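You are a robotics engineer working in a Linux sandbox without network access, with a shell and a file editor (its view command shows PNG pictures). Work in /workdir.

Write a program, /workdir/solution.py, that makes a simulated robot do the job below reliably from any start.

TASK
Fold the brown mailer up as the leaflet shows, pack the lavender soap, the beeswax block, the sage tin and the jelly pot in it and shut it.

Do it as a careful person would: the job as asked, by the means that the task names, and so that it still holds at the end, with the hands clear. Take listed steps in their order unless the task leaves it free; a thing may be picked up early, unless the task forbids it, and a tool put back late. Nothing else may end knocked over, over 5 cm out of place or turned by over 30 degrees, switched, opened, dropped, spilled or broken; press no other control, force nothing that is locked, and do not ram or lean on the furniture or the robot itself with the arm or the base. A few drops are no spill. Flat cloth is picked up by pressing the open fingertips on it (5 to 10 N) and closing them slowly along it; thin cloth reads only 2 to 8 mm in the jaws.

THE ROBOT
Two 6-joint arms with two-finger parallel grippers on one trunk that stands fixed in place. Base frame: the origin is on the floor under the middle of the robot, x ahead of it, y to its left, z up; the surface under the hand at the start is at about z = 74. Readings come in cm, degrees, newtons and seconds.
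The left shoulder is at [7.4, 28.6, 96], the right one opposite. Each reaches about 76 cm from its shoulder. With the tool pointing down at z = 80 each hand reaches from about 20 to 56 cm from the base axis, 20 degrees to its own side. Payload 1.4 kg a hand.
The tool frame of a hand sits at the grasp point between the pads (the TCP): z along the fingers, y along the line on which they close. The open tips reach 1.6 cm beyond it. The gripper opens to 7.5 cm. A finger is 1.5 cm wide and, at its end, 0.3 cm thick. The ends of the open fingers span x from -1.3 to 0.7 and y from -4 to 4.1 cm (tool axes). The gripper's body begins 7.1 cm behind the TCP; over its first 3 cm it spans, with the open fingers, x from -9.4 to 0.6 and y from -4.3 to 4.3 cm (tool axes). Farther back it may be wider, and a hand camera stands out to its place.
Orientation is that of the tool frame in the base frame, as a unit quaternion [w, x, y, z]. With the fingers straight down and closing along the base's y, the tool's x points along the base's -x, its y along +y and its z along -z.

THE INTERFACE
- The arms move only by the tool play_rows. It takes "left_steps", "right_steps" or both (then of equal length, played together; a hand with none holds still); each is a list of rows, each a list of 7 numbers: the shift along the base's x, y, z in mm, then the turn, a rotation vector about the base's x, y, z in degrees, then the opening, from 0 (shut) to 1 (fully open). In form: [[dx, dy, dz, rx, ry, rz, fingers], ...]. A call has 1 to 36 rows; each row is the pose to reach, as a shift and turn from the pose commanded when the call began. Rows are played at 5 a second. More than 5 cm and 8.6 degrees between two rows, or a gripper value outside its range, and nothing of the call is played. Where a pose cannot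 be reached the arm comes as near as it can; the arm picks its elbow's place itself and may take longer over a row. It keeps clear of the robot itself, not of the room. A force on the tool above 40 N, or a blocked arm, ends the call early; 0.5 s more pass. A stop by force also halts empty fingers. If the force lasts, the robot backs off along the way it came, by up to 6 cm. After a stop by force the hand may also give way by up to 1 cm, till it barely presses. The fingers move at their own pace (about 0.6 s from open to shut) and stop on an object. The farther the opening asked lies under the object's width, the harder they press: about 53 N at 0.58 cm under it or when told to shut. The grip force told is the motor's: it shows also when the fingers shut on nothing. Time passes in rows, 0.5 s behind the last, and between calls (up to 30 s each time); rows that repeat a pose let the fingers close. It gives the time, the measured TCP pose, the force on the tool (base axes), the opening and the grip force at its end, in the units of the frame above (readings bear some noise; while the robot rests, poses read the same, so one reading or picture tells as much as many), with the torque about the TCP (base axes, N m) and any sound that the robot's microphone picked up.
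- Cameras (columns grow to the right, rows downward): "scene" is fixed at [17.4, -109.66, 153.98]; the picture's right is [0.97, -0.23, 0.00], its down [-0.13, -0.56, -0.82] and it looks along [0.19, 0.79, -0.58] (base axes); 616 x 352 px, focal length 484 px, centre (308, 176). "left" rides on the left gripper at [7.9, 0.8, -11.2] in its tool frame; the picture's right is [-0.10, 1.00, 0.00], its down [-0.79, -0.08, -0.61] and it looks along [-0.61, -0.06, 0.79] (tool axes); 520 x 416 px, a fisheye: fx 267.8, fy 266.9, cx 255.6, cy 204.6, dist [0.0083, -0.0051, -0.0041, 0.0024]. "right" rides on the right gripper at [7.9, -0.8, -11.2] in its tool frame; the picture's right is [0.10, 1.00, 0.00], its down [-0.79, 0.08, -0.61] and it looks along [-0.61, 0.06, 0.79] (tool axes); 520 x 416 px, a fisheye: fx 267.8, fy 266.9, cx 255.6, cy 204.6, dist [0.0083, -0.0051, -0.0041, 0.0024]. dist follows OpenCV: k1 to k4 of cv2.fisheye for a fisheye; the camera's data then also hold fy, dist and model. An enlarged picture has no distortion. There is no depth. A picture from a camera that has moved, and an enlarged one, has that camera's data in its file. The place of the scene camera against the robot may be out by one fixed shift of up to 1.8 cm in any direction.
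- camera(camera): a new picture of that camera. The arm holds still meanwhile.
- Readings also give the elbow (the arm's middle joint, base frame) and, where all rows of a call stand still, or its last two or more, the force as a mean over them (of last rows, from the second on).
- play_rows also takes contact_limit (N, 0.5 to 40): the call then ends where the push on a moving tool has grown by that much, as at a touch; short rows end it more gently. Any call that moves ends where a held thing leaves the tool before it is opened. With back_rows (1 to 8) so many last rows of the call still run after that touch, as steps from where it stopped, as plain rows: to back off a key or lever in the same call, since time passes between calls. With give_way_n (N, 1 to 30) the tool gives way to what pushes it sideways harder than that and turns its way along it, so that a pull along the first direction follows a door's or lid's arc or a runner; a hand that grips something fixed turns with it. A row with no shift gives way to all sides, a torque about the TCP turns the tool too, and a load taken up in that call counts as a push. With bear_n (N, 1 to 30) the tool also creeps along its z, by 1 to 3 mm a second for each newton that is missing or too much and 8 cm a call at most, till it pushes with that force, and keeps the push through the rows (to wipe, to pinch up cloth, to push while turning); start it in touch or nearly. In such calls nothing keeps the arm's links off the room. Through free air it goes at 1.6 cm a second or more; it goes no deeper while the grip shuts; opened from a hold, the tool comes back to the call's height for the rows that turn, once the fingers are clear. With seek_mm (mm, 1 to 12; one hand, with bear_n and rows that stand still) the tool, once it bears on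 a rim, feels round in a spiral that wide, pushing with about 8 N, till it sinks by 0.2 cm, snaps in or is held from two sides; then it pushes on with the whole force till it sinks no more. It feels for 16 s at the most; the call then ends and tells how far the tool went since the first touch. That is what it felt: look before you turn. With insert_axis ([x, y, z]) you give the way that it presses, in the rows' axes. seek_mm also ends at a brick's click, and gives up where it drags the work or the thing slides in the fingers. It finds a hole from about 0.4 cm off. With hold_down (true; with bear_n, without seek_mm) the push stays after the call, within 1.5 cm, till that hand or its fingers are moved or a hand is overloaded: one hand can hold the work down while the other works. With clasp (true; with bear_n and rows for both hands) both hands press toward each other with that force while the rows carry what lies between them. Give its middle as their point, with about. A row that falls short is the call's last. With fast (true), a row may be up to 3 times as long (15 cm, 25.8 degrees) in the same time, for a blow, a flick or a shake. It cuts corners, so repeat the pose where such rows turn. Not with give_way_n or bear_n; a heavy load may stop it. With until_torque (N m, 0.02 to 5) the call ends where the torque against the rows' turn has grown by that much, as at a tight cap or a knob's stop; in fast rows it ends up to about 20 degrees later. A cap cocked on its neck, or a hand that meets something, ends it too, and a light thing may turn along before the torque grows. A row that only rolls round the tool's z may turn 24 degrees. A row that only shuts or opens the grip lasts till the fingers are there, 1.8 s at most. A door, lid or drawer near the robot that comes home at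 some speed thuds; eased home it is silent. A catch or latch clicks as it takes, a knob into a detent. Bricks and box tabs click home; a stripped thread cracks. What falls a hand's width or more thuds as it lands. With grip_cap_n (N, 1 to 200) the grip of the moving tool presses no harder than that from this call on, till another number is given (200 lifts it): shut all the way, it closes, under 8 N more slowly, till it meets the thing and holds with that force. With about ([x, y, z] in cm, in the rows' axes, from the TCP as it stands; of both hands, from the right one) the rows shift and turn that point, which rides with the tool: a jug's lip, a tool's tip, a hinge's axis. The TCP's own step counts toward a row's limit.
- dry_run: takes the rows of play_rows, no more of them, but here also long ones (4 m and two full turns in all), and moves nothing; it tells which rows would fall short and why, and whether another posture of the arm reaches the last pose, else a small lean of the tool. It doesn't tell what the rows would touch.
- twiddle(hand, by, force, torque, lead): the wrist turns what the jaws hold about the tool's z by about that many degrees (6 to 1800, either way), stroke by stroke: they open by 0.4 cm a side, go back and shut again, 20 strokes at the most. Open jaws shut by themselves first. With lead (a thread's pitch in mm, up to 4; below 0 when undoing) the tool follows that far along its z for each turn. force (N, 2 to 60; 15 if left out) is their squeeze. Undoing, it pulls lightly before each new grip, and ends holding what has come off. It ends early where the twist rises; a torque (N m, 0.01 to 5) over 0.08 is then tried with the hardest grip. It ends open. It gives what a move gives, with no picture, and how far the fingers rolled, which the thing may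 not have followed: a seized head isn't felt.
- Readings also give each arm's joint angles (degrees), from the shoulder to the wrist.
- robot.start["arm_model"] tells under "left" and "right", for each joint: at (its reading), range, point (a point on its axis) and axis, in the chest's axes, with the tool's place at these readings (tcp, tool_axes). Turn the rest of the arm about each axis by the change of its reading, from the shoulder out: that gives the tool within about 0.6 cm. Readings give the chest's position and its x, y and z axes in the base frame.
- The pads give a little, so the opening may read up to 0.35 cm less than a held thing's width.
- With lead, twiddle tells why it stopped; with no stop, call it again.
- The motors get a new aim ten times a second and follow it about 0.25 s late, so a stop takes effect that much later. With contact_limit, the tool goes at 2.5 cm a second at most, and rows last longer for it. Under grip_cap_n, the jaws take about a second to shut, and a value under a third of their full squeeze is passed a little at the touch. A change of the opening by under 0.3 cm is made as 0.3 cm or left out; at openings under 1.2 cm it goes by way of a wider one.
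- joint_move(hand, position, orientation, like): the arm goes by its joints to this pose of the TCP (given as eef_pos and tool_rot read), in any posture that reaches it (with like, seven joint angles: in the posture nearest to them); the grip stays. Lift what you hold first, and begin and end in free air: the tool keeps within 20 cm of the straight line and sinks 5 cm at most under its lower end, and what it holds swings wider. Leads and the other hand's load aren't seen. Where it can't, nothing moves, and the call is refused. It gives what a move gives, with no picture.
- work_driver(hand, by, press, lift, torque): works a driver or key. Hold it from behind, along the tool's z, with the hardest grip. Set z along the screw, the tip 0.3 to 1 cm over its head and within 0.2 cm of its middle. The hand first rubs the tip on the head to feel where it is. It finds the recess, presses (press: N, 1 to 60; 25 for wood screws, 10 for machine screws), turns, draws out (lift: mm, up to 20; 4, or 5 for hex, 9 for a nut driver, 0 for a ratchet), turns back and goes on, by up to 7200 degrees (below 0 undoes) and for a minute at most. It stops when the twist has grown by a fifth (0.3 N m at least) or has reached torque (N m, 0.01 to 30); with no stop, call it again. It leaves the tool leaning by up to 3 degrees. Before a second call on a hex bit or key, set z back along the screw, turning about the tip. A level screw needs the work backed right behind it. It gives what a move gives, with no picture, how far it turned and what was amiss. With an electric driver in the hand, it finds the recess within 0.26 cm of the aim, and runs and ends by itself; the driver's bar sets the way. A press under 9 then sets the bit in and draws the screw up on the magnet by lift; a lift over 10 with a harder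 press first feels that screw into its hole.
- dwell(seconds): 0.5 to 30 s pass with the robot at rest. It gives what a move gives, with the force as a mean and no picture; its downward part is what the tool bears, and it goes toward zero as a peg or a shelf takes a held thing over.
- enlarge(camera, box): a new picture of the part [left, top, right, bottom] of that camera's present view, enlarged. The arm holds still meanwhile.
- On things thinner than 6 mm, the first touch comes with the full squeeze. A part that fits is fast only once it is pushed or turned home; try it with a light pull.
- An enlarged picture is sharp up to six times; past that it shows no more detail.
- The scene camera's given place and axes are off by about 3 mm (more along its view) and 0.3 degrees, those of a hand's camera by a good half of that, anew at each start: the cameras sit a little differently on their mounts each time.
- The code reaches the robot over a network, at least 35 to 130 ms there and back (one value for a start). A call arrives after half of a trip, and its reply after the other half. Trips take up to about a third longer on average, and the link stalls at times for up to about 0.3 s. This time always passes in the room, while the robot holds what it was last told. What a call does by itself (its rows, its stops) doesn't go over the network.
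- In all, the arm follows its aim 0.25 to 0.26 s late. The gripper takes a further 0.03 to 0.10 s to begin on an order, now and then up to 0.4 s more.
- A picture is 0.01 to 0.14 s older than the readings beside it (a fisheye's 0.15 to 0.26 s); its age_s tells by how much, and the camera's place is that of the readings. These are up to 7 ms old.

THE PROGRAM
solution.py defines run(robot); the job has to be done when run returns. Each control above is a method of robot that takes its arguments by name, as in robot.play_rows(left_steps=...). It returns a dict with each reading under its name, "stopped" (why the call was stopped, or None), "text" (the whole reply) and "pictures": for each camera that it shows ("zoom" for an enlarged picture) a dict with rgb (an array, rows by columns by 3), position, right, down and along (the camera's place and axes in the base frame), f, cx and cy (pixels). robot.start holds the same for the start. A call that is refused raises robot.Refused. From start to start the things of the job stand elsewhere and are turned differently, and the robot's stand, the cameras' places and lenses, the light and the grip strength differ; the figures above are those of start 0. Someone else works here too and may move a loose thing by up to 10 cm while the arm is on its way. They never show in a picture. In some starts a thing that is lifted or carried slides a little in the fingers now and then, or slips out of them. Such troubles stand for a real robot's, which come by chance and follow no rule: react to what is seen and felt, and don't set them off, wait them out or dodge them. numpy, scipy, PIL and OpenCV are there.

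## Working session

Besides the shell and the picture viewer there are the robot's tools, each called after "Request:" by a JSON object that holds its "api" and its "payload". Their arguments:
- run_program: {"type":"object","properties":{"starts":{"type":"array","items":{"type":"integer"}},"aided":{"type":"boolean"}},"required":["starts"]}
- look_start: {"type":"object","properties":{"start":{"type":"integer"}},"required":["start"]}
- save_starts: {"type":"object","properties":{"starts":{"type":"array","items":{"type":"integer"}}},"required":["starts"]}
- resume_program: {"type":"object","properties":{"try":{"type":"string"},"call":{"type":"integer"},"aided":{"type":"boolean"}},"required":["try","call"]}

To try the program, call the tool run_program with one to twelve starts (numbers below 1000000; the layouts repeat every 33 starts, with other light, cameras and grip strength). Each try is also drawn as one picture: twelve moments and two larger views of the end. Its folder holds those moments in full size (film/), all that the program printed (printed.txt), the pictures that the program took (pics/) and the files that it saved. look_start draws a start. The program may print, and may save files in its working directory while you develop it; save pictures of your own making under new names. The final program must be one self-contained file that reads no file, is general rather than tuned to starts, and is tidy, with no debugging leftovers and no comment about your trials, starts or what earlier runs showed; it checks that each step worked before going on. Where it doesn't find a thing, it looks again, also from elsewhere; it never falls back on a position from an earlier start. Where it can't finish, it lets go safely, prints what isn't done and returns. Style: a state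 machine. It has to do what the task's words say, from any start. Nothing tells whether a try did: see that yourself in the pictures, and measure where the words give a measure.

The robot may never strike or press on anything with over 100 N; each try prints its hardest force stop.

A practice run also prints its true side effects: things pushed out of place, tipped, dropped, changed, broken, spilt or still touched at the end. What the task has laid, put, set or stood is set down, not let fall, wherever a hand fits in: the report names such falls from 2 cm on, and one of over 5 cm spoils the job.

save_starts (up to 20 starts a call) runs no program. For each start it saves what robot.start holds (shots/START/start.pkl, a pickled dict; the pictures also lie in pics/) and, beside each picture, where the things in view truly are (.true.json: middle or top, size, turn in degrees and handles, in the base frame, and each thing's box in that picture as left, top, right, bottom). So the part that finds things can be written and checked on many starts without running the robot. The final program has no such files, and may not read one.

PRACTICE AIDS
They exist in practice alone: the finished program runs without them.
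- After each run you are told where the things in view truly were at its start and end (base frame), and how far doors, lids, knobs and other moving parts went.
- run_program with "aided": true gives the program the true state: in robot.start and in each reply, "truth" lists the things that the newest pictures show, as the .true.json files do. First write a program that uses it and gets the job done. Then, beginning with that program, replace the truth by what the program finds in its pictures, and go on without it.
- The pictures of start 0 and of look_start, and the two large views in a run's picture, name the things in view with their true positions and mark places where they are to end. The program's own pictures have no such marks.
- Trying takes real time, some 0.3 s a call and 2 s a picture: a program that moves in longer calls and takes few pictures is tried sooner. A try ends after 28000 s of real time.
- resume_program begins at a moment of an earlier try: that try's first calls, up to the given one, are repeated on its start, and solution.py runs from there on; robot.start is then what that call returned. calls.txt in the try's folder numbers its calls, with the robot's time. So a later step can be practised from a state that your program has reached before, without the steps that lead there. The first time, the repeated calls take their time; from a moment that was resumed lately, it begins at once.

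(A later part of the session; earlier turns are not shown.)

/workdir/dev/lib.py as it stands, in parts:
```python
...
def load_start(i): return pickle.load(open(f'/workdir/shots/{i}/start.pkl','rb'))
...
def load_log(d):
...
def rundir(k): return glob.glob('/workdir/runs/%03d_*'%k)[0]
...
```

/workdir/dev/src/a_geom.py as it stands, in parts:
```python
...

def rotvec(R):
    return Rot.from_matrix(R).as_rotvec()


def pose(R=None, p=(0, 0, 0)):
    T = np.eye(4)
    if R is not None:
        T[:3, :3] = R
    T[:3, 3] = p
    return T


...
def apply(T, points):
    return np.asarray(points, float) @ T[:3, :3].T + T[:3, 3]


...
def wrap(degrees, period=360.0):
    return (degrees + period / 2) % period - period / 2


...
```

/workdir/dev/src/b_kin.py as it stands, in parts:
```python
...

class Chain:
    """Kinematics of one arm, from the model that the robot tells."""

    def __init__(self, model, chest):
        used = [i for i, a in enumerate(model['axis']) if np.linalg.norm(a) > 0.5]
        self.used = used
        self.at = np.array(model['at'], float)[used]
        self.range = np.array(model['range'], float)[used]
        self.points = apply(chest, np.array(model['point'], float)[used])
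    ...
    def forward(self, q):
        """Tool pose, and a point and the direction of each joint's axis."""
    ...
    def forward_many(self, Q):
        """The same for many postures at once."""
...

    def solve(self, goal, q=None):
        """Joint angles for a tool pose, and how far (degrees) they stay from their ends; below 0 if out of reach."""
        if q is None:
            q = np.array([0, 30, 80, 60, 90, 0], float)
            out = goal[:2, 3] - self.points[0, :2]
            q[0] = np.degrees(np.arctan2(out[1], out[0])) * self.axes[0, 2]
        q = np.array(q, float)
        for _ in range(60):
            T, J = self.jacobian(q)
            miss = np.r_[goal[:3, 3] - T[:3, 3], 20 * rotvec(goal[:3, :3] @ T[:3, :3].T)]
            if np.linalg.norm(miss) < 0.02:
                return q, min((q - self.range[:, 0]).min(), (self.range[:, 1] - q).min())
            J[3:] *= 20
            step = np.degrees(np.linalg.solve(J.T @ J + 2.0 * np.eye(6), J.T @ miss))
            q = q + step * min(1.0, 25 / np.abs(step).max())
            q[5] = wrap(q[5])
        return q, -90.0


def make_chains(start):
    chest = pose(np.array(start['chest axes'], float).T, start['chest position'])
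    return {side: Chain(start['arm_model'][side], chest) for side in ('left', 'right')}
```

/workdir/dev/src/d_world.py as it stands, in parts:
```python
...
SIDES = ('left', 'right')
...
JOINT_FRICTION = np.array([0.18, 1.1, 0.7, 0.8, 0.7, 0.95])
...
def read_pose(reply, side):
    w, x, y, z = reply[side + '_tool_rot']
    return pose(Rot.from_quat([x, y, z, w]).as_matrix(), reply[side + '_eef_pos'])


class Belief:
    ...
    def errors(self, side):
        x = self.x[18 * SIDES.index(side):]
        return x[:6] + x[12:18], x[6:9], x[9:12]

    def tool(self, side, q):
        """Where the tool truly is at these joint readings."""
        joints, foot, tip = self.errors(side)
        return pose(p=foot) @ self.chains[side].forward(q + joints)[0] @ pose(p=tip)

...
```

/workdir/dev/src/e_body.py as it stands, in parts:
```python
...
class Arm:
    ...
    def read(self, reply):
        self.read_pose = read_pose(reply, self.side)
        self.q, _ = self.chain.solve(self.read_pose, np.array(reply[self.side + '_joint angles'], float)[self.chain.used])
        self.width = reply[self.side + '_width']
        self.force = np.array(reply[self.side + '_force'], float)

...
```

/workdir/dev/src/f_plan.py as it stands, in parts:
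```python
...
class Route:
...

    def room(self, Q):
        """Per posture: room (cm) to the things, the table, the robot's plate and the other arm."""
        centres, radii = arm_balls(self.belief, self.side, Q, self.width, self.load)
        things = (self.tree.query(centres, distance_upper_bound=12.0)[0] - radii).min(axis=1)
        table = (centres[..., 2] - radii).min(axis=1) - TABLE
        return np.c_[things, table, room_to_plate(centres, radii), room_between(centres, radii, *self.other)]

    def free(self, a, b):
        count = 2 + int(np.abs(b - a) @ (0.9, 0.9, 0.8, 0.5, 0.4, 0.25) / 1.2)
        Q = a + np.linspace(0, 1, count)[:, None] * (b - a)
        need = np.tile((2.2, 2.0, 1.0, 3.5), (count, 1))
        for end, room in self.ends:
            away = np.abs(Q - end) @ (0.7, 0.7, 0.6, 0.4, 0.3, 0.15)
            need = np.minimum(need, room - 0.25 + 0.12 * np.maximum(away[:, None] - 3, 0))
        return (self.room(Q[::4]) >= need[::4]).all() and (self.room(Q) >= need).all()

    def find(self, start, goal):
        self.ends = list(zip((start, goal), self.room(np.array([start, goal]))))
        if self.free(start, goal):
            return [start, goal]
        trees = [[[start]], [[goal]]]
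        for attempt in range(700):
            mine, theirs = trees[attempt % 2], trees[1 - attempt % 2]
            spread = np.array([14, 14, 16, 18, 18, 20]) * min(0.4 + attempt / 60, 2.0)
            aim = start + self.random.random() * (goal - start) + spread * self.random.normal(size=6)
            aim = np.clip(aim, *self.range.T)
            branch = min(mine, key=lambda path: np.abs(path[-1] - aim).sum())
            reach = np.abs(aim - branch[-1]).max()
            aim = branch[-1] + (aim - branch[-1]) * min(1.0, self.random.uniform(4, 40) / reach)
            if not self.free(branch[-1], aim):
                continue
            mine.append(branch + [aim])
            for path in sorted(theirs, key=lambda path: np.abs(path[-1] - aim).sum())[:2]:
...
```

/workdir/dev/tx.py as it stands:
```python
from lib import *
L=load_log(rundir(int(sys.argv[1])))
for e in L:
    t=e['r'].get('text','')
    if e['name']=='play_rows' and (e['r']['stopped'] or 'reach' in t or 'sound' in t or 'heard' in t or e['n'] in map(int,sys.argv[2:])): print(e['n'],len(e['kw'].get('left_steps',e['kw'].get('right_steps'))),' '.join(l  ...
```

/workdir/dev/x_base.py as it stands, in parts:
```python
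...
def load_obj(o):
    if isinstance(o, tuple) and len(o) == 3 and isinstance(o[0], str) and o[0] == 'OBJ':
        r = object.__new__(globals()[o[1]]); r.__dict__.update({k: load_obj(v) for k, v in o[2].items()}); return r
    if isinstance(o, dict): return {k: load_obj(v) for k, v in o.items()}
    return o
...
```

```bash
cd /workdir/dev; cat src/d_world.py; grep -n "JOINT_" src/*.py | head; cat src/c_fit.py
```

```text
# ---------------------------------------------------------------- what the robot believes

SIDES = ('left', 'right')
SIGN = {'left': 1, 'right': -1}
OTHER = {'left': 'right', 'right': 'left'}
OFFSET_SPREAD = np.array([0.6, 1.5, 2.5, 3.5, 2.0, 2.5])
PLAY_SPREAD = np.array([0.15, 0.3, 0.4, 0.55, 0.4, 0.75])
JOINT_FRICTION = np.array([0.18, 1.1, 0.7, 0.8, 0.7, 0.95])
JOINT_STIFFNESS = np.array([80.0, 80, 80, 10, 10, 10])
BOX, FOLDS = slice(36, 42), slice(42, 42 + len(NAMES))


def read_pose(reply, side):
    w, x, y, z = reply[side + '_tool_rot']
    return pose(Rot.from_quat([x, y, z, w]).as_matrix(), reply[side + '_eef_pos'])


class Belief:
    """Kalman estimate of each arm's errors (joint offsets, foot, tool, play in the
    gears), of the mailer's pose and of its fold angles."""

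    def __init__(self, chains):
        self.chains = chains
        self.box = flat_pose(38, 0, 0)
        self.x = np.zeros(FOLDS.stop)
        arm = np.r_[OFFSET_SPREAD, [1.2] * 3, [0.3] * 3, PLAY_SPREAD]
        self.P = np.diag(np.r_[arm, arm, 20, 20, 0.02, 0.001, 0.001, 1.0, [0.2] * len(NAMES)] ** 2)
        for side in SIDES:
            q, _ = chains[side].solve(pose(turn(Z, -30 * SIGN[side]) @ np.diag([-1.0, 1, -1]), (35, 12 * SIGN[side], 85)))
            J = self.arm_jacobian(side, q, self.tool(side, q)[:3, 3])[:3]
            self.P = np.linalg.inv(np.linalg.inv(self.P) + J.T @ J / 0.6 ** 2)

    def copy(self):
        other = object.__new__(Belief)
        other.chains, other.box, other.x, other.P = self.chains, self.box.copy(), self.x.copy(), self.P.copy()
        return other

    def errors(self, side):
        x = self.x[18 * SIDES.index(side):]
        return x[:6] + x[12:18], x[6:9], x[9:12]

    def tool(self, side, q):
        """Where the tool truly is at these joint readings."""
        joints, foot, tip = self.errors(side)
        return pose(p=foot) @ self.chains[side].forward(q + joints)[0] @ pose(p=tip)

    def joints_for(self, side, T, near):
        joints, foot, tip = self.errors(side)
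        chain = self.chains[side]
        q, room = chain.solve(pose(p=-foot) @ T @ pose(p=-tip), None if near is None else near + joints)
        q = q - joints
        return q, room if room <= -90 else min((q - chain.range[:, 0]).min(), (chain.range[:, 1] - q).min())

    def arm_jacobian(self, side, q, point):
        """Shift and turn (base axes) of a point on the hand for each entry of the state."""
        joints, foot, _ = self.errors(side)
        T, points, axes = self.chains[side].forward(q + joints)
        J, k = np.zeros((6, len(self.x))), 18 * SIDES.index(side)
        J[:, k:k + 6] = J[:, k + 12:k + 18] = np.vstack([np.cross(axes, point - foot - points).T, axes.T]) * np.pi / 180
        J[:3, k + 6:k + 9] = np.eye(3)
        J[:3, k + 9:k + 12] = T[:3, :3]
        return J

    def camera(self, side, q, mount):
        """A hand camera's pose in the mailer's frame, and how it changes with the state."""
        C = self.tool(side, q) @ mount
        J = self.arm_jacobian(side, q, C[:3, 3])
        axes = self.box[:3, :3]
        J[:3, 36:39] = -axes
        J[:3, 39:42] = -np.cross(axes.T, C[:3, 3] - self.box[:3, 3]).T
        J[3:, 39:42] = -axes
        return inverse(self.box) @ C, np.vstack([C[:3, :3].T @ J[:3], C[:3, :3].T @ J[3:]])

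    def shifted(self, dx):
        other = self.copy()
        other.x = self.x + dx
        other.x[BOX] = 0
        other.box = self.box @ twist(dx[BOX])
        return other

    def measured(self, row, miss, spread):
        gain = self.P @ row / (row @ self.P @ row + spread ** 2)
        other = self.shifted(gain * miss)
        other.P = self.P - np.outer(gain, row @ self.P)
        return other

    @property
    def angles(self):
        return dict(zip(NAMES, self.x[FOLDS]))

    @property
    def doubts(self):
        return dict(zip(NAMES, np.sqrt(np.diag(self.P)[FOLDS])))

    def reset(self, i, spread):
        self.P[i, :] = self.P[:, i] = 0
        self.P[i, i] = spread ** 2

    def expect(self, name, angle, spread):
        i = FOLDS.start + NAMES.index(name)
        self.x[i] = angle
        self.reset(i, spread)

    def nudged(self, shift, degrees):
        """The mailer may have slid by about this much."""
        for i, spread in ((36, shift), (37, shift), (41, np.radians(degrees))):
            self.P[i, i] += spread ** 2

    def joints_moved(self, side, travel):
        """The play in a joint is taken up anew as it moves."""
        k = 18 * SIDES.index(side) + 12
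        keep = np.ones(len(self.x))
        keep[k:k + 6] = np.exp(-np.abs(travel) / 6.0)
        self.x *= keep
        self.P = self.P * np.outer(keep, keep)
        self.P[range(k, k + 6), range(k, k + 6)] += (1 - keep[k:k + 6] ** 2) * PLAY_SPREAD ** 2


def refine(prior, dx, shot, panels, reaches):
    """Draws the belief onto the edges of these panels; gives the change, its information and each panel's share of matched edges."""
    view, dx = shot['view'], dx.copy()
    information = total = np.linalg.inv(prior.P)
    matched, seen = np.zeros(len(NAMES)), np.zeros(len(NAMES))
    for reach in reaches:
        now = prior.shifted(dx)
        camera, by_state = now.camera(shot['side'], shot['q'], shot['mount'])
        edges = visible_edges(view, camera, now.angles)
        edges = subset(edges, panels[edges['panel']] & (edges['outline'] | (reach <= 4)))
        if len(edges['panel']) < 10:
            continue
        s = edge_strength(view, edges, reach)
        k = np.clip(s.argmax(axis=1), 1, 2 * reach - 1)
        n = np.arange(len(k))
        a, b, c = s[n, k - 1], s[n, k], s[n, k + 1]
        miss = k - reach + np.clip(0.5 * (a - c) / np.minimum(a - 2 * b + c, -1e-6), -1, 1)
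        trust = trust_in(b) * (a > 0) * (c > 0)
        by_camera, by_angle = edge_slopes(view, camera, now.angles, edges)
        J = by_camera @ by_state
        J[:, FOLDS] = by_angle
        step = np.zeros(len(dx))
        for scale in (reach, reach / 2, reach / 4):
            w = trust / (1 + ((miss - J @ step) / max(scale, 0.8)) ** 2) ** 2 / np.where(edges['outline'], 4, 16)
            total = information + J.T @ (w[:, None] * J)
            step = np.linalg.solve(total, J.T @ (w * miss) - information @ dx)
        dx += step
        matched = np.bincount(edges['panel'], trust * (np.abs(miss - J @ step) < 1.8), len(NAMES))
        seen = np.bincount(edges['panel'], s[:, reach] > 0, len(NAMES))
    return dx, total, matched, seen


def observe(prior, shot):
    """The belief after one picture, and the share of the mailer's edges that it found (None where too few are in view)."""
    view = shot['view']
    prepare(view)
    doubtful = np.sqrt(np.diag(prior.P)[FOLDS]) > 2.6
    sure = ~(ANCESTORS & doubtful).any(axis=1)
    dx = np.zeros(len(prior.x))
    camera, J = prior.camera(shot['side'], shot['q'], shot['mount'])
    edges = visible_edges(view, camera, prior.angles)
    edges = subset(edges, edges['outline'] & sure[edges['panel']])
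    if len(edges['panel']) >= 15:
        S = J @ prior.P @ J.T
        by_camera, _ = edge_slopes(view, camera, prior.angles, edges)
        if np.median(dots(by_camera @ S, by_camera)) > 4.0 ** 2:
            dx = prior.P @ J.T @ np.linalg.solve(S + np.diag([1e-4] * 3 + [1e-6] * 3), best_camera_shift(view, edges, S))
        dx = refine(prior, dx, shot, sure, (8, 5, 3))[0]
    now = prior.shifted(dx)
    camera, angles = now.camera(shot['side'], shot['q'], shot['mount'])[0], now.angles
    for k in np.flatnonzero(doubtful):
        name, mean, doubt = NAMES[k], prior.angles[NAMES[k]], prior.doubts[NAMES[k]]
        offsets = np.arange(0, min(2.7 * doubt, 100), 1.5 if ANCESTORS[:, k].sum() > 3 else 3.0)
        offsets = [d for d in np.r_[offsets, -offsets[1:]] if -25 < mean + d < 185]
        angles[name] = mean + max(offsets, key=lambda d: agreement(view, camera, {**angles, name: mean + d}) - 0.7 * (d / doubt) ** 2)
        dx[FOLDS.start + k] = angles[name] - mean
    panels = np.ones(len(NAMES), bool)
    for reaches in ((4, 3), (3, 3)):
        dx, total, matched, seen = refine(prior, dx, shot, panels, reaches)
        if reaches[0] == 4:
            share = matched.sum() / seen.sum() if seen.sum() >= 25 else None
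            for k in np.flatnonzero(doubtful):
                if matched @ ANCESTORS[:, k] < 4 + 0.3 * seen @ ANCESTORS[:, k]:
                    panels &= ~ANCESTORS[:, k]
                    dx[FOLDS.start + k] = 0
    if share is None or share < 0.35:
        return prior, share
    result = prior.shifted(dx)
    result.P = np.linalg.inv(total)
    return result, share
src/d_world.py:10:JOINT_FRICTION = np.array([0.18, 1.1, 0.7, 0.8, 0.7, 0.95])
src/d_world.py:11:JOINT_STIFFNESS = np.array([80.0, 80, 80, 10, 10, 10])
src/e_body.py:47:        q = aim + lead + np.degrees(torque / JOINT_STIFFNESS)
src/e_body.py:117:                    lead = np.clip(lead + np.clip(3 * (aim - q), -0.6, 0.6), -leading * JOINT_FRICTION, leading * JOINT_FRICTION)
src/e_body.py:150:                lead = np.clip(lead + np.clip(3 * (b - a) / count, -0.6, 0.6), -0.85 * JOINT_FRICTION, 0.85 * JOINT_FRICTION)
src/e_body.py:167:                    back = (miss * pull < 0.25 * JOINT_FRICTION * np.abs(miss)) & (np.abs(miss) > 0.15)
src/e_body.py:168:                    lead = np.where(back, np.sign(miss) * 0.7 * JOINT_FRICTION, arm.lead + 0.9 * miss)
src/e_body.py:169:                    plans[side] = [(arm.aim, np.clip(lead, -2.5 * JOINT_FRICTION, 2.5 * JOINT_FRICTION), arm.push, arm.grip)]


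# ---------------------------------------------------------------- fitting the mailer to a picture

def make_edge_samples(step=0.45):
    """Points along the panels' outlines: panel, place in the blank, outward direction, panel beyond a crease."""
    index, places, outward = [], [], []
    for i, name in enumerate(NAMES):
        outline = PANELS[name][3]
        for a, b in zip(outline, np.roll(outline, -1, axis=0)):
            length = np.linalg.norm(b - a)
            if length < 0.7:
                continue
            n = np.array([b[1] - a[1], a[0] - b[0]]) / length
            if inside_outline(outline, ((a + b) / 2 + 0.02 * n)[None])[0]:
                n = -n
            for s in (np.arange(round(length / step)) + 0.5) / round(length / step):
                index.append(i)
                places.append(a + s * (b - a))
                outward.append(n)
    index, places, outward = np.array(index), np.array(places), np.array(outward)
    beyond = np.full(len(index), -1)
    for i, name in enumerate(NAMES):
        beyond[inside_outline(PANELS[name][3], places + 0.05 * outward)] = i
    return index, np.c_[places, np.full(len(index), CARD / 2)], np.c_[outward, np.zeros(len(index))], beyond


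EDGE_PANEL, EDGE_PLACE, EDGE_OUT, EDGE_BEYOND = make_edge_samples()


def first_hit(poses, origin, targets):
    """For rays from origin through targets: the nearest panel met, and where (1 = at the target)."""
    best, which = np.full(len(targets), np.inf), np.full(len(targets), -1)
    for i, name in enumerate(NAMES):
        back = inverse(poses[name])
        o = apply(back, origin)
        d = apply(back, targets) - o
        face = CARD if o[2] > CARD / 2 else 0.0
        s = (face - o[2]) / np.where(np.abs(d[:, 2]) < 1e-9, 1e-9, d[:, 2])
        hit = (s > 0) & (s < best)
        hit[hit] = inside_outline(PANELS[name][3], o[:2] + s[hit, None] * d[hit, :2])
        best[hit], which[hit] = s[hit], i
    return which, best


ANCESTORS = np.zeros((len(NAMES), len(NAMES)), bool)
for _i, _name in enumerate(NAMES):
    if PANELS[_name][0] is not None:
        ANCESTORS[_i] = ANCESTORS[NAMES.index(PANELS[_name][0])]
        ANCESTORS[_i, _i] = True


def dots(a, b):
    return np.einsum('ni,ni->n', a, b)


def subset(edges, which):
    return {key: values[which] for key, values in edges.items()}


def sample(image, pixels):
    pixels = np.asarray(pixels, np.float32)
    return cv2.remap(image, pixels[..., 0], pixels[..., 1], cv2.INTER_LINEAR, borderMode=cv2.BORDER_REPLICATE)


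def prepare(view):
    """Brightness and brownness of each pixel, and where the picture shows the robot or nothing."""
    if hasattr(view, 'features'):
        return
    rgb = cv2.GaussianBlur(view.rgb.astype(np.float32), (0, 0), 0.7)
    light = np.log(rgb.mean(axis=2) + 10)
    brown = np.log((rgb[..., 0] + 10) / (rgb[..., 2] + 10))
    bright = np.percentile(light, 85)
    lit = light > bright - 0.45
    view.white = np.percentile(brown[lit], 10)
    dark = ((light < bright - 0.75) & (brown < view.white + 0.2)) | (light < bright - 1.7)
    dark = cv2.morphologyEx(dark.astype(np.uint8), cv2.MORPH_OPEN, np.ones((5, 5), np.uint8))
    dark[[0, -1], :] = dark[:, [0, -1]] = 1
    view.hidden = cv2.dilate(dark, np.ones((5, 5), np.uint8))
    view.features = np.dstack([light, brown, view.hidden.astype(np.float32)])


def visible_edges(view, camera, angles):
    """The mailer's edges that a camera (its pose in the mailer's frame) should see."""
    poses = panel_poses(angles)
    all_poses = np.array([poses[n] for n in NAMES])
    T = all_poses[EDGE_PANEL]
    eye = camera[:3, 3]
    middle = np.einsum('nij,nj->ni', T[:, :3, :3], EDGE_PLACE) + T[:, :3, 3]
    out = np.einsum('nij,nj->ni', T[:, :3, :3], EDGE_OUT)
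    sight = eye - middle
    sight /= np.linalg.norm(sight, axis=1, keepdims=True)
    facing = dots(T[:, :3, 2], sight)
    face = T[:, :3, 2] * np.sign(facing)[:, None]
    crease = EDGE_BEYOND >= 0
    bent = dots(T[:, :3, 2], all_poses[EDGE_BEYOND, :3, 2]) < 0.9
    cut_seen = (dots(out, sight) > 0) & ~crease
    P = middle + face * np.where(cut_seen, -CARD / 2, CARD / 2)[:, None] - out * (crease & (facing > 0))[:, None] * CARD / 2
    to_camera = inverse(camera)
    Pc = apply(to_camera, P)
    pixel = view.project(Pc)
    i = np.flatnonzero((pixel > 3).all(axis=1) & (pixel < (view.width - 4, view.height - 4)).all(axis=1)
                       & (Pc[:, 2] > 1) & (np.abs(facing) > 0.07) & (bent | ~crease))
    own, _ = first_hit(poses, eye, middle[i] + face[i] * CARD / 2 - 0.2 * out[i])
    i = i[own == EDGE_PANEL[i]]
    tangent = view.project(apply(to_camera, P[i] + 0.05 * np.cross(face[i], out[i]))) - pixel[i]
    normal = np.c_[tangent[:, 1], -tangent[:, 0]] / np.linalg.norm(tangent, axis=1, keepdims=True)
    normal *= np.sign(dots(normal, view.project(apply(to_camera, P[i] + 0.05 * out[i])) - pixel[i]))[:, None]
    behind, depth = first_hit(poses, eye, apply(camera, view.rays(pixel[i] + 4 * normal)))
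    step = np.abs(dots(all_poses[behind, :3, 2], face[i])) < 0.9
    step |= ~crease[i] & (depth - np.linalg.norm(Pc[i], axis=1) > 1.5)
    edges = dict(panel=EDGE_PANEL[i], point=Pc[i], pixel=pixel[i], normal=normal, outline=behind < 0)
    return subset(edges, (behind < 0) | step)


def edge_slopes(view, camera, angles, edges):
    """Pixels by which each edge moves with the camera's pose and with the fold angles."""
    shifts = np.stack([view.project(edges['point'] + 0.01 * e) - edges['pixel'] for e in np.eye(3)], axis=2) / 0.01
    slope = np.einsum('ni,nij->nj', edges['normal'], shifts)
    poses, by_angle = panel_poses(angles), np.zeros((len(slope), len(NAMES)))
    for k, name in enumerate(NAMES):
        T = inverse(camera) @ poses[name]
        motion = np.cross(T[:3, :3] @ PANELS[name][2], edges['point'] - apply(T, PANELS[name][1]))
        by_angle[:, k] = ANCESTORS[edges['panel'], k] * dots(slope, motion) * np.pi / 180
    return np.c_[-slope, np.cross(slope, edges['point'])], by_angle


def edge_strength(view, edges, reach):
    """How much the picture looks like each edge, at each whole pixel across it."""
    if not len(edges['pixel']):
        return np.zeros((0, 2 * reach + 1))
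    offsets = np.arange(-reach - 3, reach + 4)
    line = edges['pixel'][:, None] + offsets[None, :, None] * edges['normal'][:, None]
    side = np.c_[edges['normal'][:, 1], -edges['normal'][:, 0]][:, None]
    profile = sum(sample(view.features, line + k * side) for k in (-1.5, 0, 1.5)) / 3
    fall = (profile[:, 1:-5] + profile[:, 2:-4] - profile[:, 4:-2] - profile[:, 5:-1]) / 2
    strength = np.where(edges['outline'][:, None], fall[..., 1] - 0.5 * fall[..., 0],
                        0.8 * np.abs(fall[..., 0]) + 0.4 * np.abs(fall[..., 1]))
    hidden = (profile[:, 1:-5, 2] + profile[:, 5:-1, 2]) > 0
    return np.where(hidden, 0.0, np.maximum(strength, 1e-3))


def trust_in(strength):
    return np.clip((strength - 0.06) / 0.12, 0, 1)


def agreement(view, camera, angles, reach=2):
    """Edges that the picture bears out count for a shape; those that it does not, against."""
    edges = visible_edges(view, camera, angles)
    s = edge_strength(view, edges, reach)
    found = trust_in((s * (1 - 0.04 * np.arange(-reach, reach + 1) ** 2)).max(axis=1, initial=0))
    return ((found - np.where(edges['outline'], 0.45, 0.3)) * (s.min(axis=1, initial=1) > 0)).sum()


def best_camera_shift(view, edges, covariance):
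    """The change of the camera's pose, drawn from its covariance, that best lays the outline on the picture."""
    random = np.random.default_rng(0)
    edges = subset(edges, slice(None, None, 1 + len(edges['pixel']) // 150))
    root, best = np.linalg.cholesky(covariance + 1e-9 * np.eye(6)), np.zeros((1, 6))
    for count, scale, blur in ((1500, 1.2, 5.0), (800, 0.4, 3.5), (500, 0.15, 2.0)):
        soft = cv2.GaussianBlur(view.features, (0, 0), blur)
        draws = np.vstack([best, best[random.integers(len(best), size=count)] + scale * random.normal(size=(count, 6))])
        shifts = draws @ root.T
        pixels = view.project(np.einsum('kni,kij->knj', edges['point'] - shifts[:, None, :3], Rot.from_rotvec(shifts[:, 3:]).as_matrix()))
        inner, outer = [sample(soft, pixels + k * 1.5 * blur * edges['normal']) for k in (-1, 1)]
        score = (np.clip(inner[..., 1] - outer[..., 1], -0.3, 0.3) * (inner[..., 2] + outer[..., 2] < 0.4)).sum(axis=1)
        best = draws[np.argsort(0.15 * (draws ** 2).sum(axis=1) - score)[:12]]
    return root @ best[0]
```

```bash
cd /workdir/dev; cat > t16.py <<'EOF'
from lib import *
exec(open('x_base.py').read())
from scipy.optimize import least_squares
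import re
def series(k,state=None):
    L=load_log(rundir(k)); st=int(rundir(k).split('start')[-1]); CH=make_chains(load_start(st))
    if state:
        d,n,last=pickle.load(open(rundir(state[0])+'/state_%s.pkl'%state[1],'rb')); arms=load_obj(d['arms']); cmd={s:arms[s].command for s in SIDES}; q={s:arms[s].q for s in SIDES}
    else:
        cmd={s:read_pose(L[0]['r'],s) for s in SIDES}; q={s:np.array(L[0]['r'][s+'_joint angles'])[CH[s].used] for s in SIDES}
    out={s:[] for s in SIDES}
    for e in L[1:]:
        if e['name']!='play_rows': continue
        r=e['r']; bad=r['stopped'] or 'out of reach' in r['text']
        for s in SIDES:
            rows=e['kw'].get(s+'_steps')
            if not rows: continue
            Q=[]; qq=q[s]
            for row in rows:
                T=pose(Rot.from_rotvec(np.radians(row[3:6])).as_matrix()@cmd[s][:3,:3],cmd[s][:3,3]+np.array(row[:3])/10); qq,_=CH[s].solve(T,qq); Q.append(qq)
            R=read_pose(r,s); qr,_=CH[s].solve(R,qq); q[s]=qr; cmd[s]=R if bad else T
            Tq,P,A=CH[s].forward(qr); g=np.cross(A,apply(Tq,[-3,0,-11])-P)@-Z
            out[s].append(dict(n=e['n'],Q=np.array(Q),qr=qr,g=g,bad=bool(bad),F=np.array(r[s+'_force']),z=R[2,3]))
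    return out
S=[series(38),series(41,(38,'a')) if 0 else series(52,(49,'a')),series(53,(52,'b')),series(54,(53,'b')),series(55,(54,'a')),series(50,(41,'b'))] if 0 else [series(52,(49,'a')),series(53,(52,'b')),series(54,(53,'b')),series(55,(54,'a')),series(50,(41,'b')),series(9)]
pickle.dump(S,open('servo.pkl','wb'))
EOF
python3 t16.py; cat > t17.py <<'EOF'
from lib import *
from scipy.optimize import least_squares
S=pickle.load(open('servo.pkl','rb'))
for name,SS in(('15',S[:5]),('cal',S[5:])):
 for side in SIDES:
  for j in range(6):
    def res(p,show=False):
        R=[]
        for run in SS:
            s=0; prev=None
            for c in run[side]:
                for q in c['Q'][:,j]:
                    if prev is not None: s=np.clip(s+q-prev,-abs(p[0]),abs(p[0]))
                    prev=q
                if c['bad']: prev=c['qr'][j]; s=0; continue
                if c['z']>77.5 and np.linalg.norm(c['F'])<4.5: R.append(prev-c['qr'][j]-s-p[1]-p[2]*c['g'][j]/10)
        return np.array(R)
    r=least_squares(res,[JOINT_FRICTION[j],0,0],loss='soft_l1',f_scale=.1); e=res(r.x)
    print(name,side,j+1,r.x,'n',len(e),'mad %.2f'%np.median(abs(e)),'p90 %.2f'%np.percentile(abs(e),90),' old mad %.2f'%np.median(abs(res([JOINT_FRICTION[j],0,0]))))
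EOF
python3 t17.py
```

```text
15 left 1 [ 0.35 -0.3   0.  ] n 76 mad 0.20 p90 0.61  old mad 0.41
15 left 2 [ 1.7  -0.16 -0.24] n 76 mad 0.60 p90 1.09  old mad 1.28
15 left 3 [ 1.14 -0.51  0.71] n 76 mad 0.92 p90 1.97  old mad 0.74
15 left 4 [ 1.4  -1.57  4.27] n 76 mad 0.66 p90 2.43  old mad 1.63
15 left 5 [ 0.73 -1.13 -0.93] n 76 mad 0.34 p90 1.45  old mad 1.41
15 left 6 [ 1.41 -1.34 -2.81] n 76 mad 0.70 p90 1.40  old mad 1.32
15 right 1 [0.32 0.05 0.  ] n 48 mad 0.31 p90 1.06  old mad 0.41
15 right 2 [ 1.97  3.57 -0.96] n 48 mad 0.57 p90 1.79  old mad 0.87
15 right 3 [ 0.6  -0.95  0.78] n 48 mad 0.20 p90 0.45  old mad 0.63
15 right 4 [1.51 0.48 0.18] n 48 mad 1.25 p90 2.94  old mad 1.22
15 right 5 [ 0.54 -0.28 -2.8 ] n 48 mad 0.49 p90 1.23  old mad 0.71
15 right 6 [ 0.87 -0.9  13.49] n 48 mad 0.43 p90 2.89  old mad 0.82
cal left 1 [0.14 0.08 0.  ] n 17 mad 0.08 p90 0.15  old mad 0.08
cal left 2 [ 1.45  2.13 -0.52] n 17 mad 0.08 p90 0.30  old mad 0.39
cal left 3 [ 0.82  0.86 -0.41] n 17 mad 0.13 p90 0.33  old mad 0.27
cal left 4 [ 0.86 -0.09  0.19] n 17 mad 0.14 p90 0.47  old mad 0.14
cal left 5 [ 0.87 -0.1  -1.61] n 17 mad 0.12 p90 0.29  old mad 0.27
cal left 6 [ 0.8  -0.08  3.05] n 17 mad 0.10 p90 0.40  old mad 0.18
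cal right 1 [0.2  0.03 0.  ] n 17 mad 0.13 p90 0.25  old mad 0.14
cal right 2 [ 1.34  1.64 -0.47] n 17 mad 0.19 p90 0.36  old mad 0.35
cal right 3 [ 0.56  0.85 -0.33] n 17 mad 0.14 p90 0.59  old mad 0.14
cal right 4 [ 0.73 -0.13  0.21] n 17 mad 0.22 p90 0.52  old mad 0.25
cal right 5 [ 0.71 -0.02 -0.87] n 17 mad 0.07 p90 0.22  old mad 0.14
cal right 6 [ 0.92 -0.02 -2.98] n 17 mad 0.13 p90 0.49  old mad 0.17
```

```bash
cd /workdir/dev; cat > t18.py <<'EOF'
from lib import *
S=pickle.load(open('servo.pkl','rb'))
for side in SIDES:
  for run in S[:4]:
    C=run[side]
    for a,b in zip(C,C[1:]):
        if len(a['Q'])>5 and len(b['Q'])==1:
            d=a['Q'][-1]-a['Q'][-4]
            print(side[0],a['n'],'dir',np.round(d).astype(int),'e',np.round(a['Q'][-1]-a['qr'],1),'| step',np.round(b['Q'][-1]-a['Q'][-1],1),'e',np.round(b['Q'][-1]-b['qr'],1),'g',np.round(a['g'][1:]).astype(int))
EOF
python3 t18.py
```

```text
l 235 dir [2 0 6 0 4 3] e [-0.1 -2.7  3.2 -2.6 -0.9 -0.5] | step [-0.2 -1.9  1.2 -1.3 -1.4 -1.2] e [-0.3 -2.5  2.9 -2.6 -2.3 -1.8] g [39 22  2  3 -1]
l 262 dir [  3   0  18 -29  -1   2] e [-0.2 -1.3  1.1  0.6 -2.1 -2. ] | step [-0.4 -1.9  0.6  0.9 -1.1 -2.5] e [-0.6 -2.9  1.2  2.8 -2.2 -3.6] g [21 14  8  1  1]
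l 275 dir [-1  6 -7  9 -2  4] e [-0.7  1.  -0.   2.3 -2.  -2.7] | step [-0.3  0.1  1.1  1.3 -1.2 -3.2] e [-0.8  1.   1.2  2.4 -2.2 -4.5] g [46 22 -1  4 -1]
l 289 dir [ 2  0  3 -1  1  1] e [-0.1 -2.   0.8  1.1 -0.4 -2.6] | step [-0.2 -1.   0.2  1.6 -0.9 -2.2] e [-0.3 -2.5  0.9  2.9 -1.2 -3.5] g [27 17  9  1  1]
l 298 dir [ 0  1 -1  5  9  3] e [ 0.5  0.  -0.   2.5 -0.   0.4] | step [ 0.6 -1.7  1.1  1.3 -1.1 -1.5] e [ 0.8 -1.6  1.1  2.7 -1.2 -1.1] g [31 18  6 -3  1]
l 311 dir [-2  6 -6  2 -8  6] e [-0.8 -0.4  3.2 -2.6 -2.6  0. ] | step [-0.3 -1.2  2.3 -2.7 -1.2 -1.5] e [-1.  -1.6  4.3 -3.7 -2.7 -1.6] g [48 26  2  5 -1]
l 319 dir [1 0 4 1 4 3] e [-0.1 -3.1  3.5 -1.9 -0.4 -1. ] | step [-0.3 -1.8  1.2 -1.5 -0.9 -1.6] e [-0.4 -2.8  3.3 -2.6 -1.5 -2.6] g [38 20  0  1  0]
l 332 dir [ -1   8  -2  -2 -12  -1] e [-0.8 -0.6  2.7 -2.7 -2.2 -1.8] | step [-0.3 -1.3  2.3 -1.2 -1.2 -1. ] e [-0.9 -1.9  4.  -2.8 -2.8 -2.3] g [48 25  1  5 -1]
l 339 dir [ 2 -3  7 -1  3  4] e [-0.5 -2.5  2.9 -2.5 -1.  -0.7] | step [-0.6 -1.4  1.2 -1.3 -1.5 -1.4] e [-0.8 -2.4  2.5 -2.3 -2.4 -2. ] g [32 22  5  3 -1]
l 346 dir [ 3  6 -1 -1  2 -3] e [ 0.1 -0.2  0.7 -0.7 -0.9 -2.1] | step [-0.1 -1.7  1.2 -0.  -1.3 -1.2] e [ 0.1 -1.7  1.8 -0.4 -1.8 -2.3] g [46 27  5 -1  0]
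r 241 dir [ 1  4  0 -5  9 -7] e [1.5 0.3 1.2 2.  0.5 1. ] | step [ 0.3 -1.7  0.6  2.4 -0.1  1.6] e [ 1.6 -1.3  1.2  4.   0.1  2.8] g [36 20  7 -3  1]
r 255 dir [  9   6   0 -12   5  11] e [ 0.2  0.6  0.6 -0.7 -0.3  0.4] | step [ 0.1 -1.7  1.1  0.  -0.8 -1.5] e [ 0.2 -1.   1.9  0.3 -1.4 -1.4] g [42 26  4  0  0]
r 353 dir [  1  -1  20 -31  -4   1] e [-0.7 -1.8  1.   1.  -1.8 -3.1] | step [-0.6 -0.8  0.4  1.3 -1.1 -3.1] e [-1.1 -1.8  1.   4.3 -1.8 -5.2] g [24 16  7  2  1]
```

```bash
cd /workdir/dev; cat > t18.py <<'EOF'
from lib import *
S=pickle.load(open('servo.pkl','rb')); CH=make_chains(load_start(15))
for side in SIDES:
  for run in S[:4]:
    C=run[side]
    for a,b in zip(C,C[1:]):
        if len(a['Q'])>5 and len(b['Q'])==1:
            d=a['Q'][-1]-a['Q'][-4]; e=a['Q'][-1]-a['qr']-np.clip(d,-JOINT_FRICTION,JOINT_FRICTION)
            A=CH[side].forward(a['qr']+e)[0]; B=CH[side].forward(a['qr'])[0]
            print(side[0],a['n'],np.round(A[:3,3]-B[:3,3],1),np.round(np.degrees(rotvec(A[:3,:3]@B[:3,:3].T)),1),'tool',np.round(np.degrees(rotvec(B[:3,:3].T@A[:3,:3])),1))
EOF
python3 t18.py; for k in 038 039 040 041 049 050 052; do echo $k; python3 tx.py $k | cut -c1-220; done
```

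```text
l 235 [ 0.1 -0.1  1.3] [-1.8 -3.3 -1.4] tool [ 2.  -2.3  2.7]
l 262 [-0.2 -0.1  0.5] [ 0.3 -1.5 -2.4] tool [ 0.4 -1.1  2.6]
l 275 [-0.5  0.3  0. ] [-1.3 -0.9 -1.6] tool [ 1.4 -0.6  1.6]
l 289 [ 0.1 -0.1  0.9] [ 0.7 -2.4 -2.6] tool [ 0.1 -0.9  3.5]
l 298 [-0.6  0.2  0. ] [ 1.3  1.  -1.3] tool [ 1.3 -0.2  1.6]
l 311 [-0.5  0.3  0. ] [-1.5 -1.9 -0.5] tool [ 1.9 -0.6  1.4]
l 319 [0.1 0.  0.9] [-1.2 -2.9 -1.7] tool [ 1.6 -2.4  2.1]
l 332 [-0.5  0.3  0.3] [-1.4 -1.  -0.2] tool [ 1.5 -0.4  0.7]
l 339 [-0.6  0.   0.3] [-0.6 -1.9 -1.4] tool [ 1.6 -0.7  1.7]
l 346 [-0.5  0.2  0.3] [-0.4  0.8 -1.7] tool [ 1.4 -0.7  1.1]
r 241 [-1.3 -0.4 -0.4] [-1.1  1.7  0.1] tool [-2.   0.4 -0.3]
r 255 [-0.5  0.1 -0. ] [0.4 0.6 0.9] tool [-1.  -0.6 -0.5]
r 353 [-0.1 -0.2  0.4] [-0.5 -1.7  2.1] tool [-0.2 -0.6 -2.7]
038
039
040
173 6 right hand out of reach, approached as far as the arm can: row 2 (row 2: the arm would meet the other arm; short by 0.6 cm and 2.0 degrees)
175 14 stops so far: 1 stopped in row 3 (left hand): the arm was blocked (hand on the other arm); the commanded pose is now the measured one
041
158 8 right hand out of reach, approached as far as the arm can: row 6 (row 6: the arm would meet the other arm; short by 0.7 cm and 1.0 degrees)
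159 8 right hand out of reach, approached as far as the arm can: row 1 (row 1: the arm would meet the other arm; short by 0.9 cm and 1.0 degrees)
161 7 right hand out of reach, approached as far as the arm can: row 2 (row 2: the arm would meet the other arm; short by 0.3 cm and 0.0 degrees)
049
201 22 right hand out of reach, approached as far as the arm can: row 18 (row 18: the arm would meet the other arm; short by 0.7 cm and 1.0 degrees)
202 7 right hand out of reach, approached as far as the arm can: row 2 (row 2: the arm would meet the other arm; short by 0.9 cm and 1.0 degrees)
203 8 right hand out of reach, approached as far as the arm can: row 1 (row 1: the arm would meet the other arm; short by 0.8 cm and 1.0 degrees)
204 9 right hand out of reach, approached as far as the arm can: row 1 (row 1: the arm would meet the other arm; short by 0.9 cm and 1.0 degrees)
207 11 right hand out of reach, approached as far as the arm can: row 1 (row 1: the arm would meet the other arm; short by 0.5 cm and 0.0 degrees)
050
052
```

```bash
cd /workdir/dev; python3 - <<'EOF'
s=open('src/b_kin.py').read()
print(s.count('def solve'), open('src/a_geom.py').read().count('class Chain'))
s=s.replace('''    def solve(self, goal, q=None):
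        """Joint angles for a tool pose, and how far (degrees) they stay from their ends; below 0 if out of reach."""
        if q is None:
            q = np.array([0, 30, 80, 60, 90, 0], float)
            out = goal[:2, 3] - self.points[0, :2]
            q[0] = np.degrees(np.arctan2(out[1], out[0])) * self.axes[0, 2]
        q = np.array(q, float)
        for _ in range(60):
''','''    def room(self, Q):
        """How far (degrees) the joints stay from their ends."""
        return np.minimum(Q - self.range[:, 0], self.range[:, 1] - Q).min(axis=-1)

    def postures(self, poses):
        """Joint angles for many tool poses at once, in closed form, and which of the poses are near enough."""
        foot, shoulder, elbow, wrist = self.points[:4]
        swing, pitch, _, _, nod, roll = self.axes
        centre = self.points[5] + roll * ((self.points[4] - self.points[5]) @ roll)
        motion = Rot.from_matrix(poses[:, :3, :3] @ self.tool[:3, :3].T)
        goal = poses[:, :3, 3] + motion.apply(centre - self.tool[:3, 3])
        swung = angle_about(swing, centre - foot, goal - foot)
        goal, motion = foot + turns(swing, -swung).apply(goal - foot), turns(swing, -swung) * motion
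        pitched = angle_about(pitch, roll, motion.apply(roll))
        reach = goal - turns(pitch, pitched).apply(centre - wrist) - shoulder
        motion = turns(pitch, -pitched) * motion
        upper, fore = elbow - shoulder, wrist - elbow
        cosine = ((reach ** 2).sum(axis=1) - upper @ upper - fore @ fore) / (2 * np.linalg.norm(upper) * np.linalg.norm(fore))
        bend = angle_about(pitch, upper, fore)
        bent = np.sign(bend) * np.degrees(np.arccos(np.clip(cosine, -1, 1))) - bend
        raised = angle_about(pitch, upper + turns(pitch, bent).apply(fore), reach)
        nodded = angle_about(nod, roll, motion.apply(roll))
        rolled = angle_about(roll, nod, (turns(nod, -nodded) * motion).apply(nod))
        Q = self.at + np.c_[swung, np.c_[raised, bent, pitched - raised - bent] * np.sign(self.axes[1:4] @ pitch), nodded, rolled]
        middle = self.range.mean(axis=1)
        return middle + wrap(Q - middle), np.abs(cosine) < 0.998

    def solve(self, goal, q=None):
        """Joint angles for a tool pose, and how far (degrees) they stay from their ends; below 0 if out of reach."""
        q = self.postures(goal[None])[0][0] if q is None else np.array(q, float)
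        for _ in range(40):
''').replace('''                return q, min((q - self.range[:, 0]).min(), (self.range[:, 1] - q).min())''','''                return q, self.room(q)''')
open('src/b_kin.py','w').write(s)
s=open('src/a_geom.py').read()
s=s.replace('''def rotvec(R):''','''def turns(axis, degrees):
    return Rot.from_rotvec(np.radians(degrees)[:, None] * axis)


def angle_about(axis, a, b):
    """Degrees about a unit axis from the direction a to the direction b."""
    return np.degrees(np.arctan2(np.cross(a, b) @ axis, (a * b).sum(axis=-1) - (a @ axis) * (b @ axis)))


def rotvec(R):''')
open('src/a_geom.py','w').write(s)
s=open('src/d_world.py').read()
s=s.replace('''        return q, room if room <= -90 else min((q - chain.range[:, 0]).min(), (chain.range[:, 1] - q).min())
''','''        return q, room if room <= -90 else chain.room(q)

    def postures(self, side, poses):
        """The same for many poses at once."""
        joints, foot, tip = self.errors(side)
        chain = self.chains[side]
        Q, near = chain.postures(pose(p=-foot) @ poses @ pose(p=-tip))
        return Q - joints, np.where(near, chain.room(Q - joints), -90.0)
''')
open('src/d_world.py','w').write(s)
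EOF
cat > t19.py <<'EOF'
from lib import *
import time
for st in (15,3,25):
  CH=make_chains(load_start(st))
  for side in SIDES:
    c=CH[side]; Q=np.random.default_rng(0).uniform(*(np.array([[-40,60],[-10,80],[30,160],[-85,85],[15,165],[-115,115]]).T),(3000,6))
    R,p,_,_=c.forward_many(Q); P=np.tile(np.eye(4),(len(Q),1,1)); P[:,:3,:3]=R; P[:,:3,3]=p
    t=time.time(); Q2,ok=c.postures(P); print(side,time.time()-t,ok.mean(),np.percentile(abs(Q2-Q).max(1),[50,90,99]))
EOF
python3 t19.py
```

```text
1 0
left 0.015993118286132812 1.0 [0.01 0.03 0.06]
right 0.01636648178100586 1.0 [0.   0.01 0.02]
left 0.01647472381591797 1.0 [0.01 0.02 0.05]
right 0.016826629638671875 1.0 [0.01 0.02 0.04]
left 0.016913414001464844 1.0 [0.   0.02 0.03]
right 0.016733169555664062 1.0 [0.02 0.04 0.08]
```

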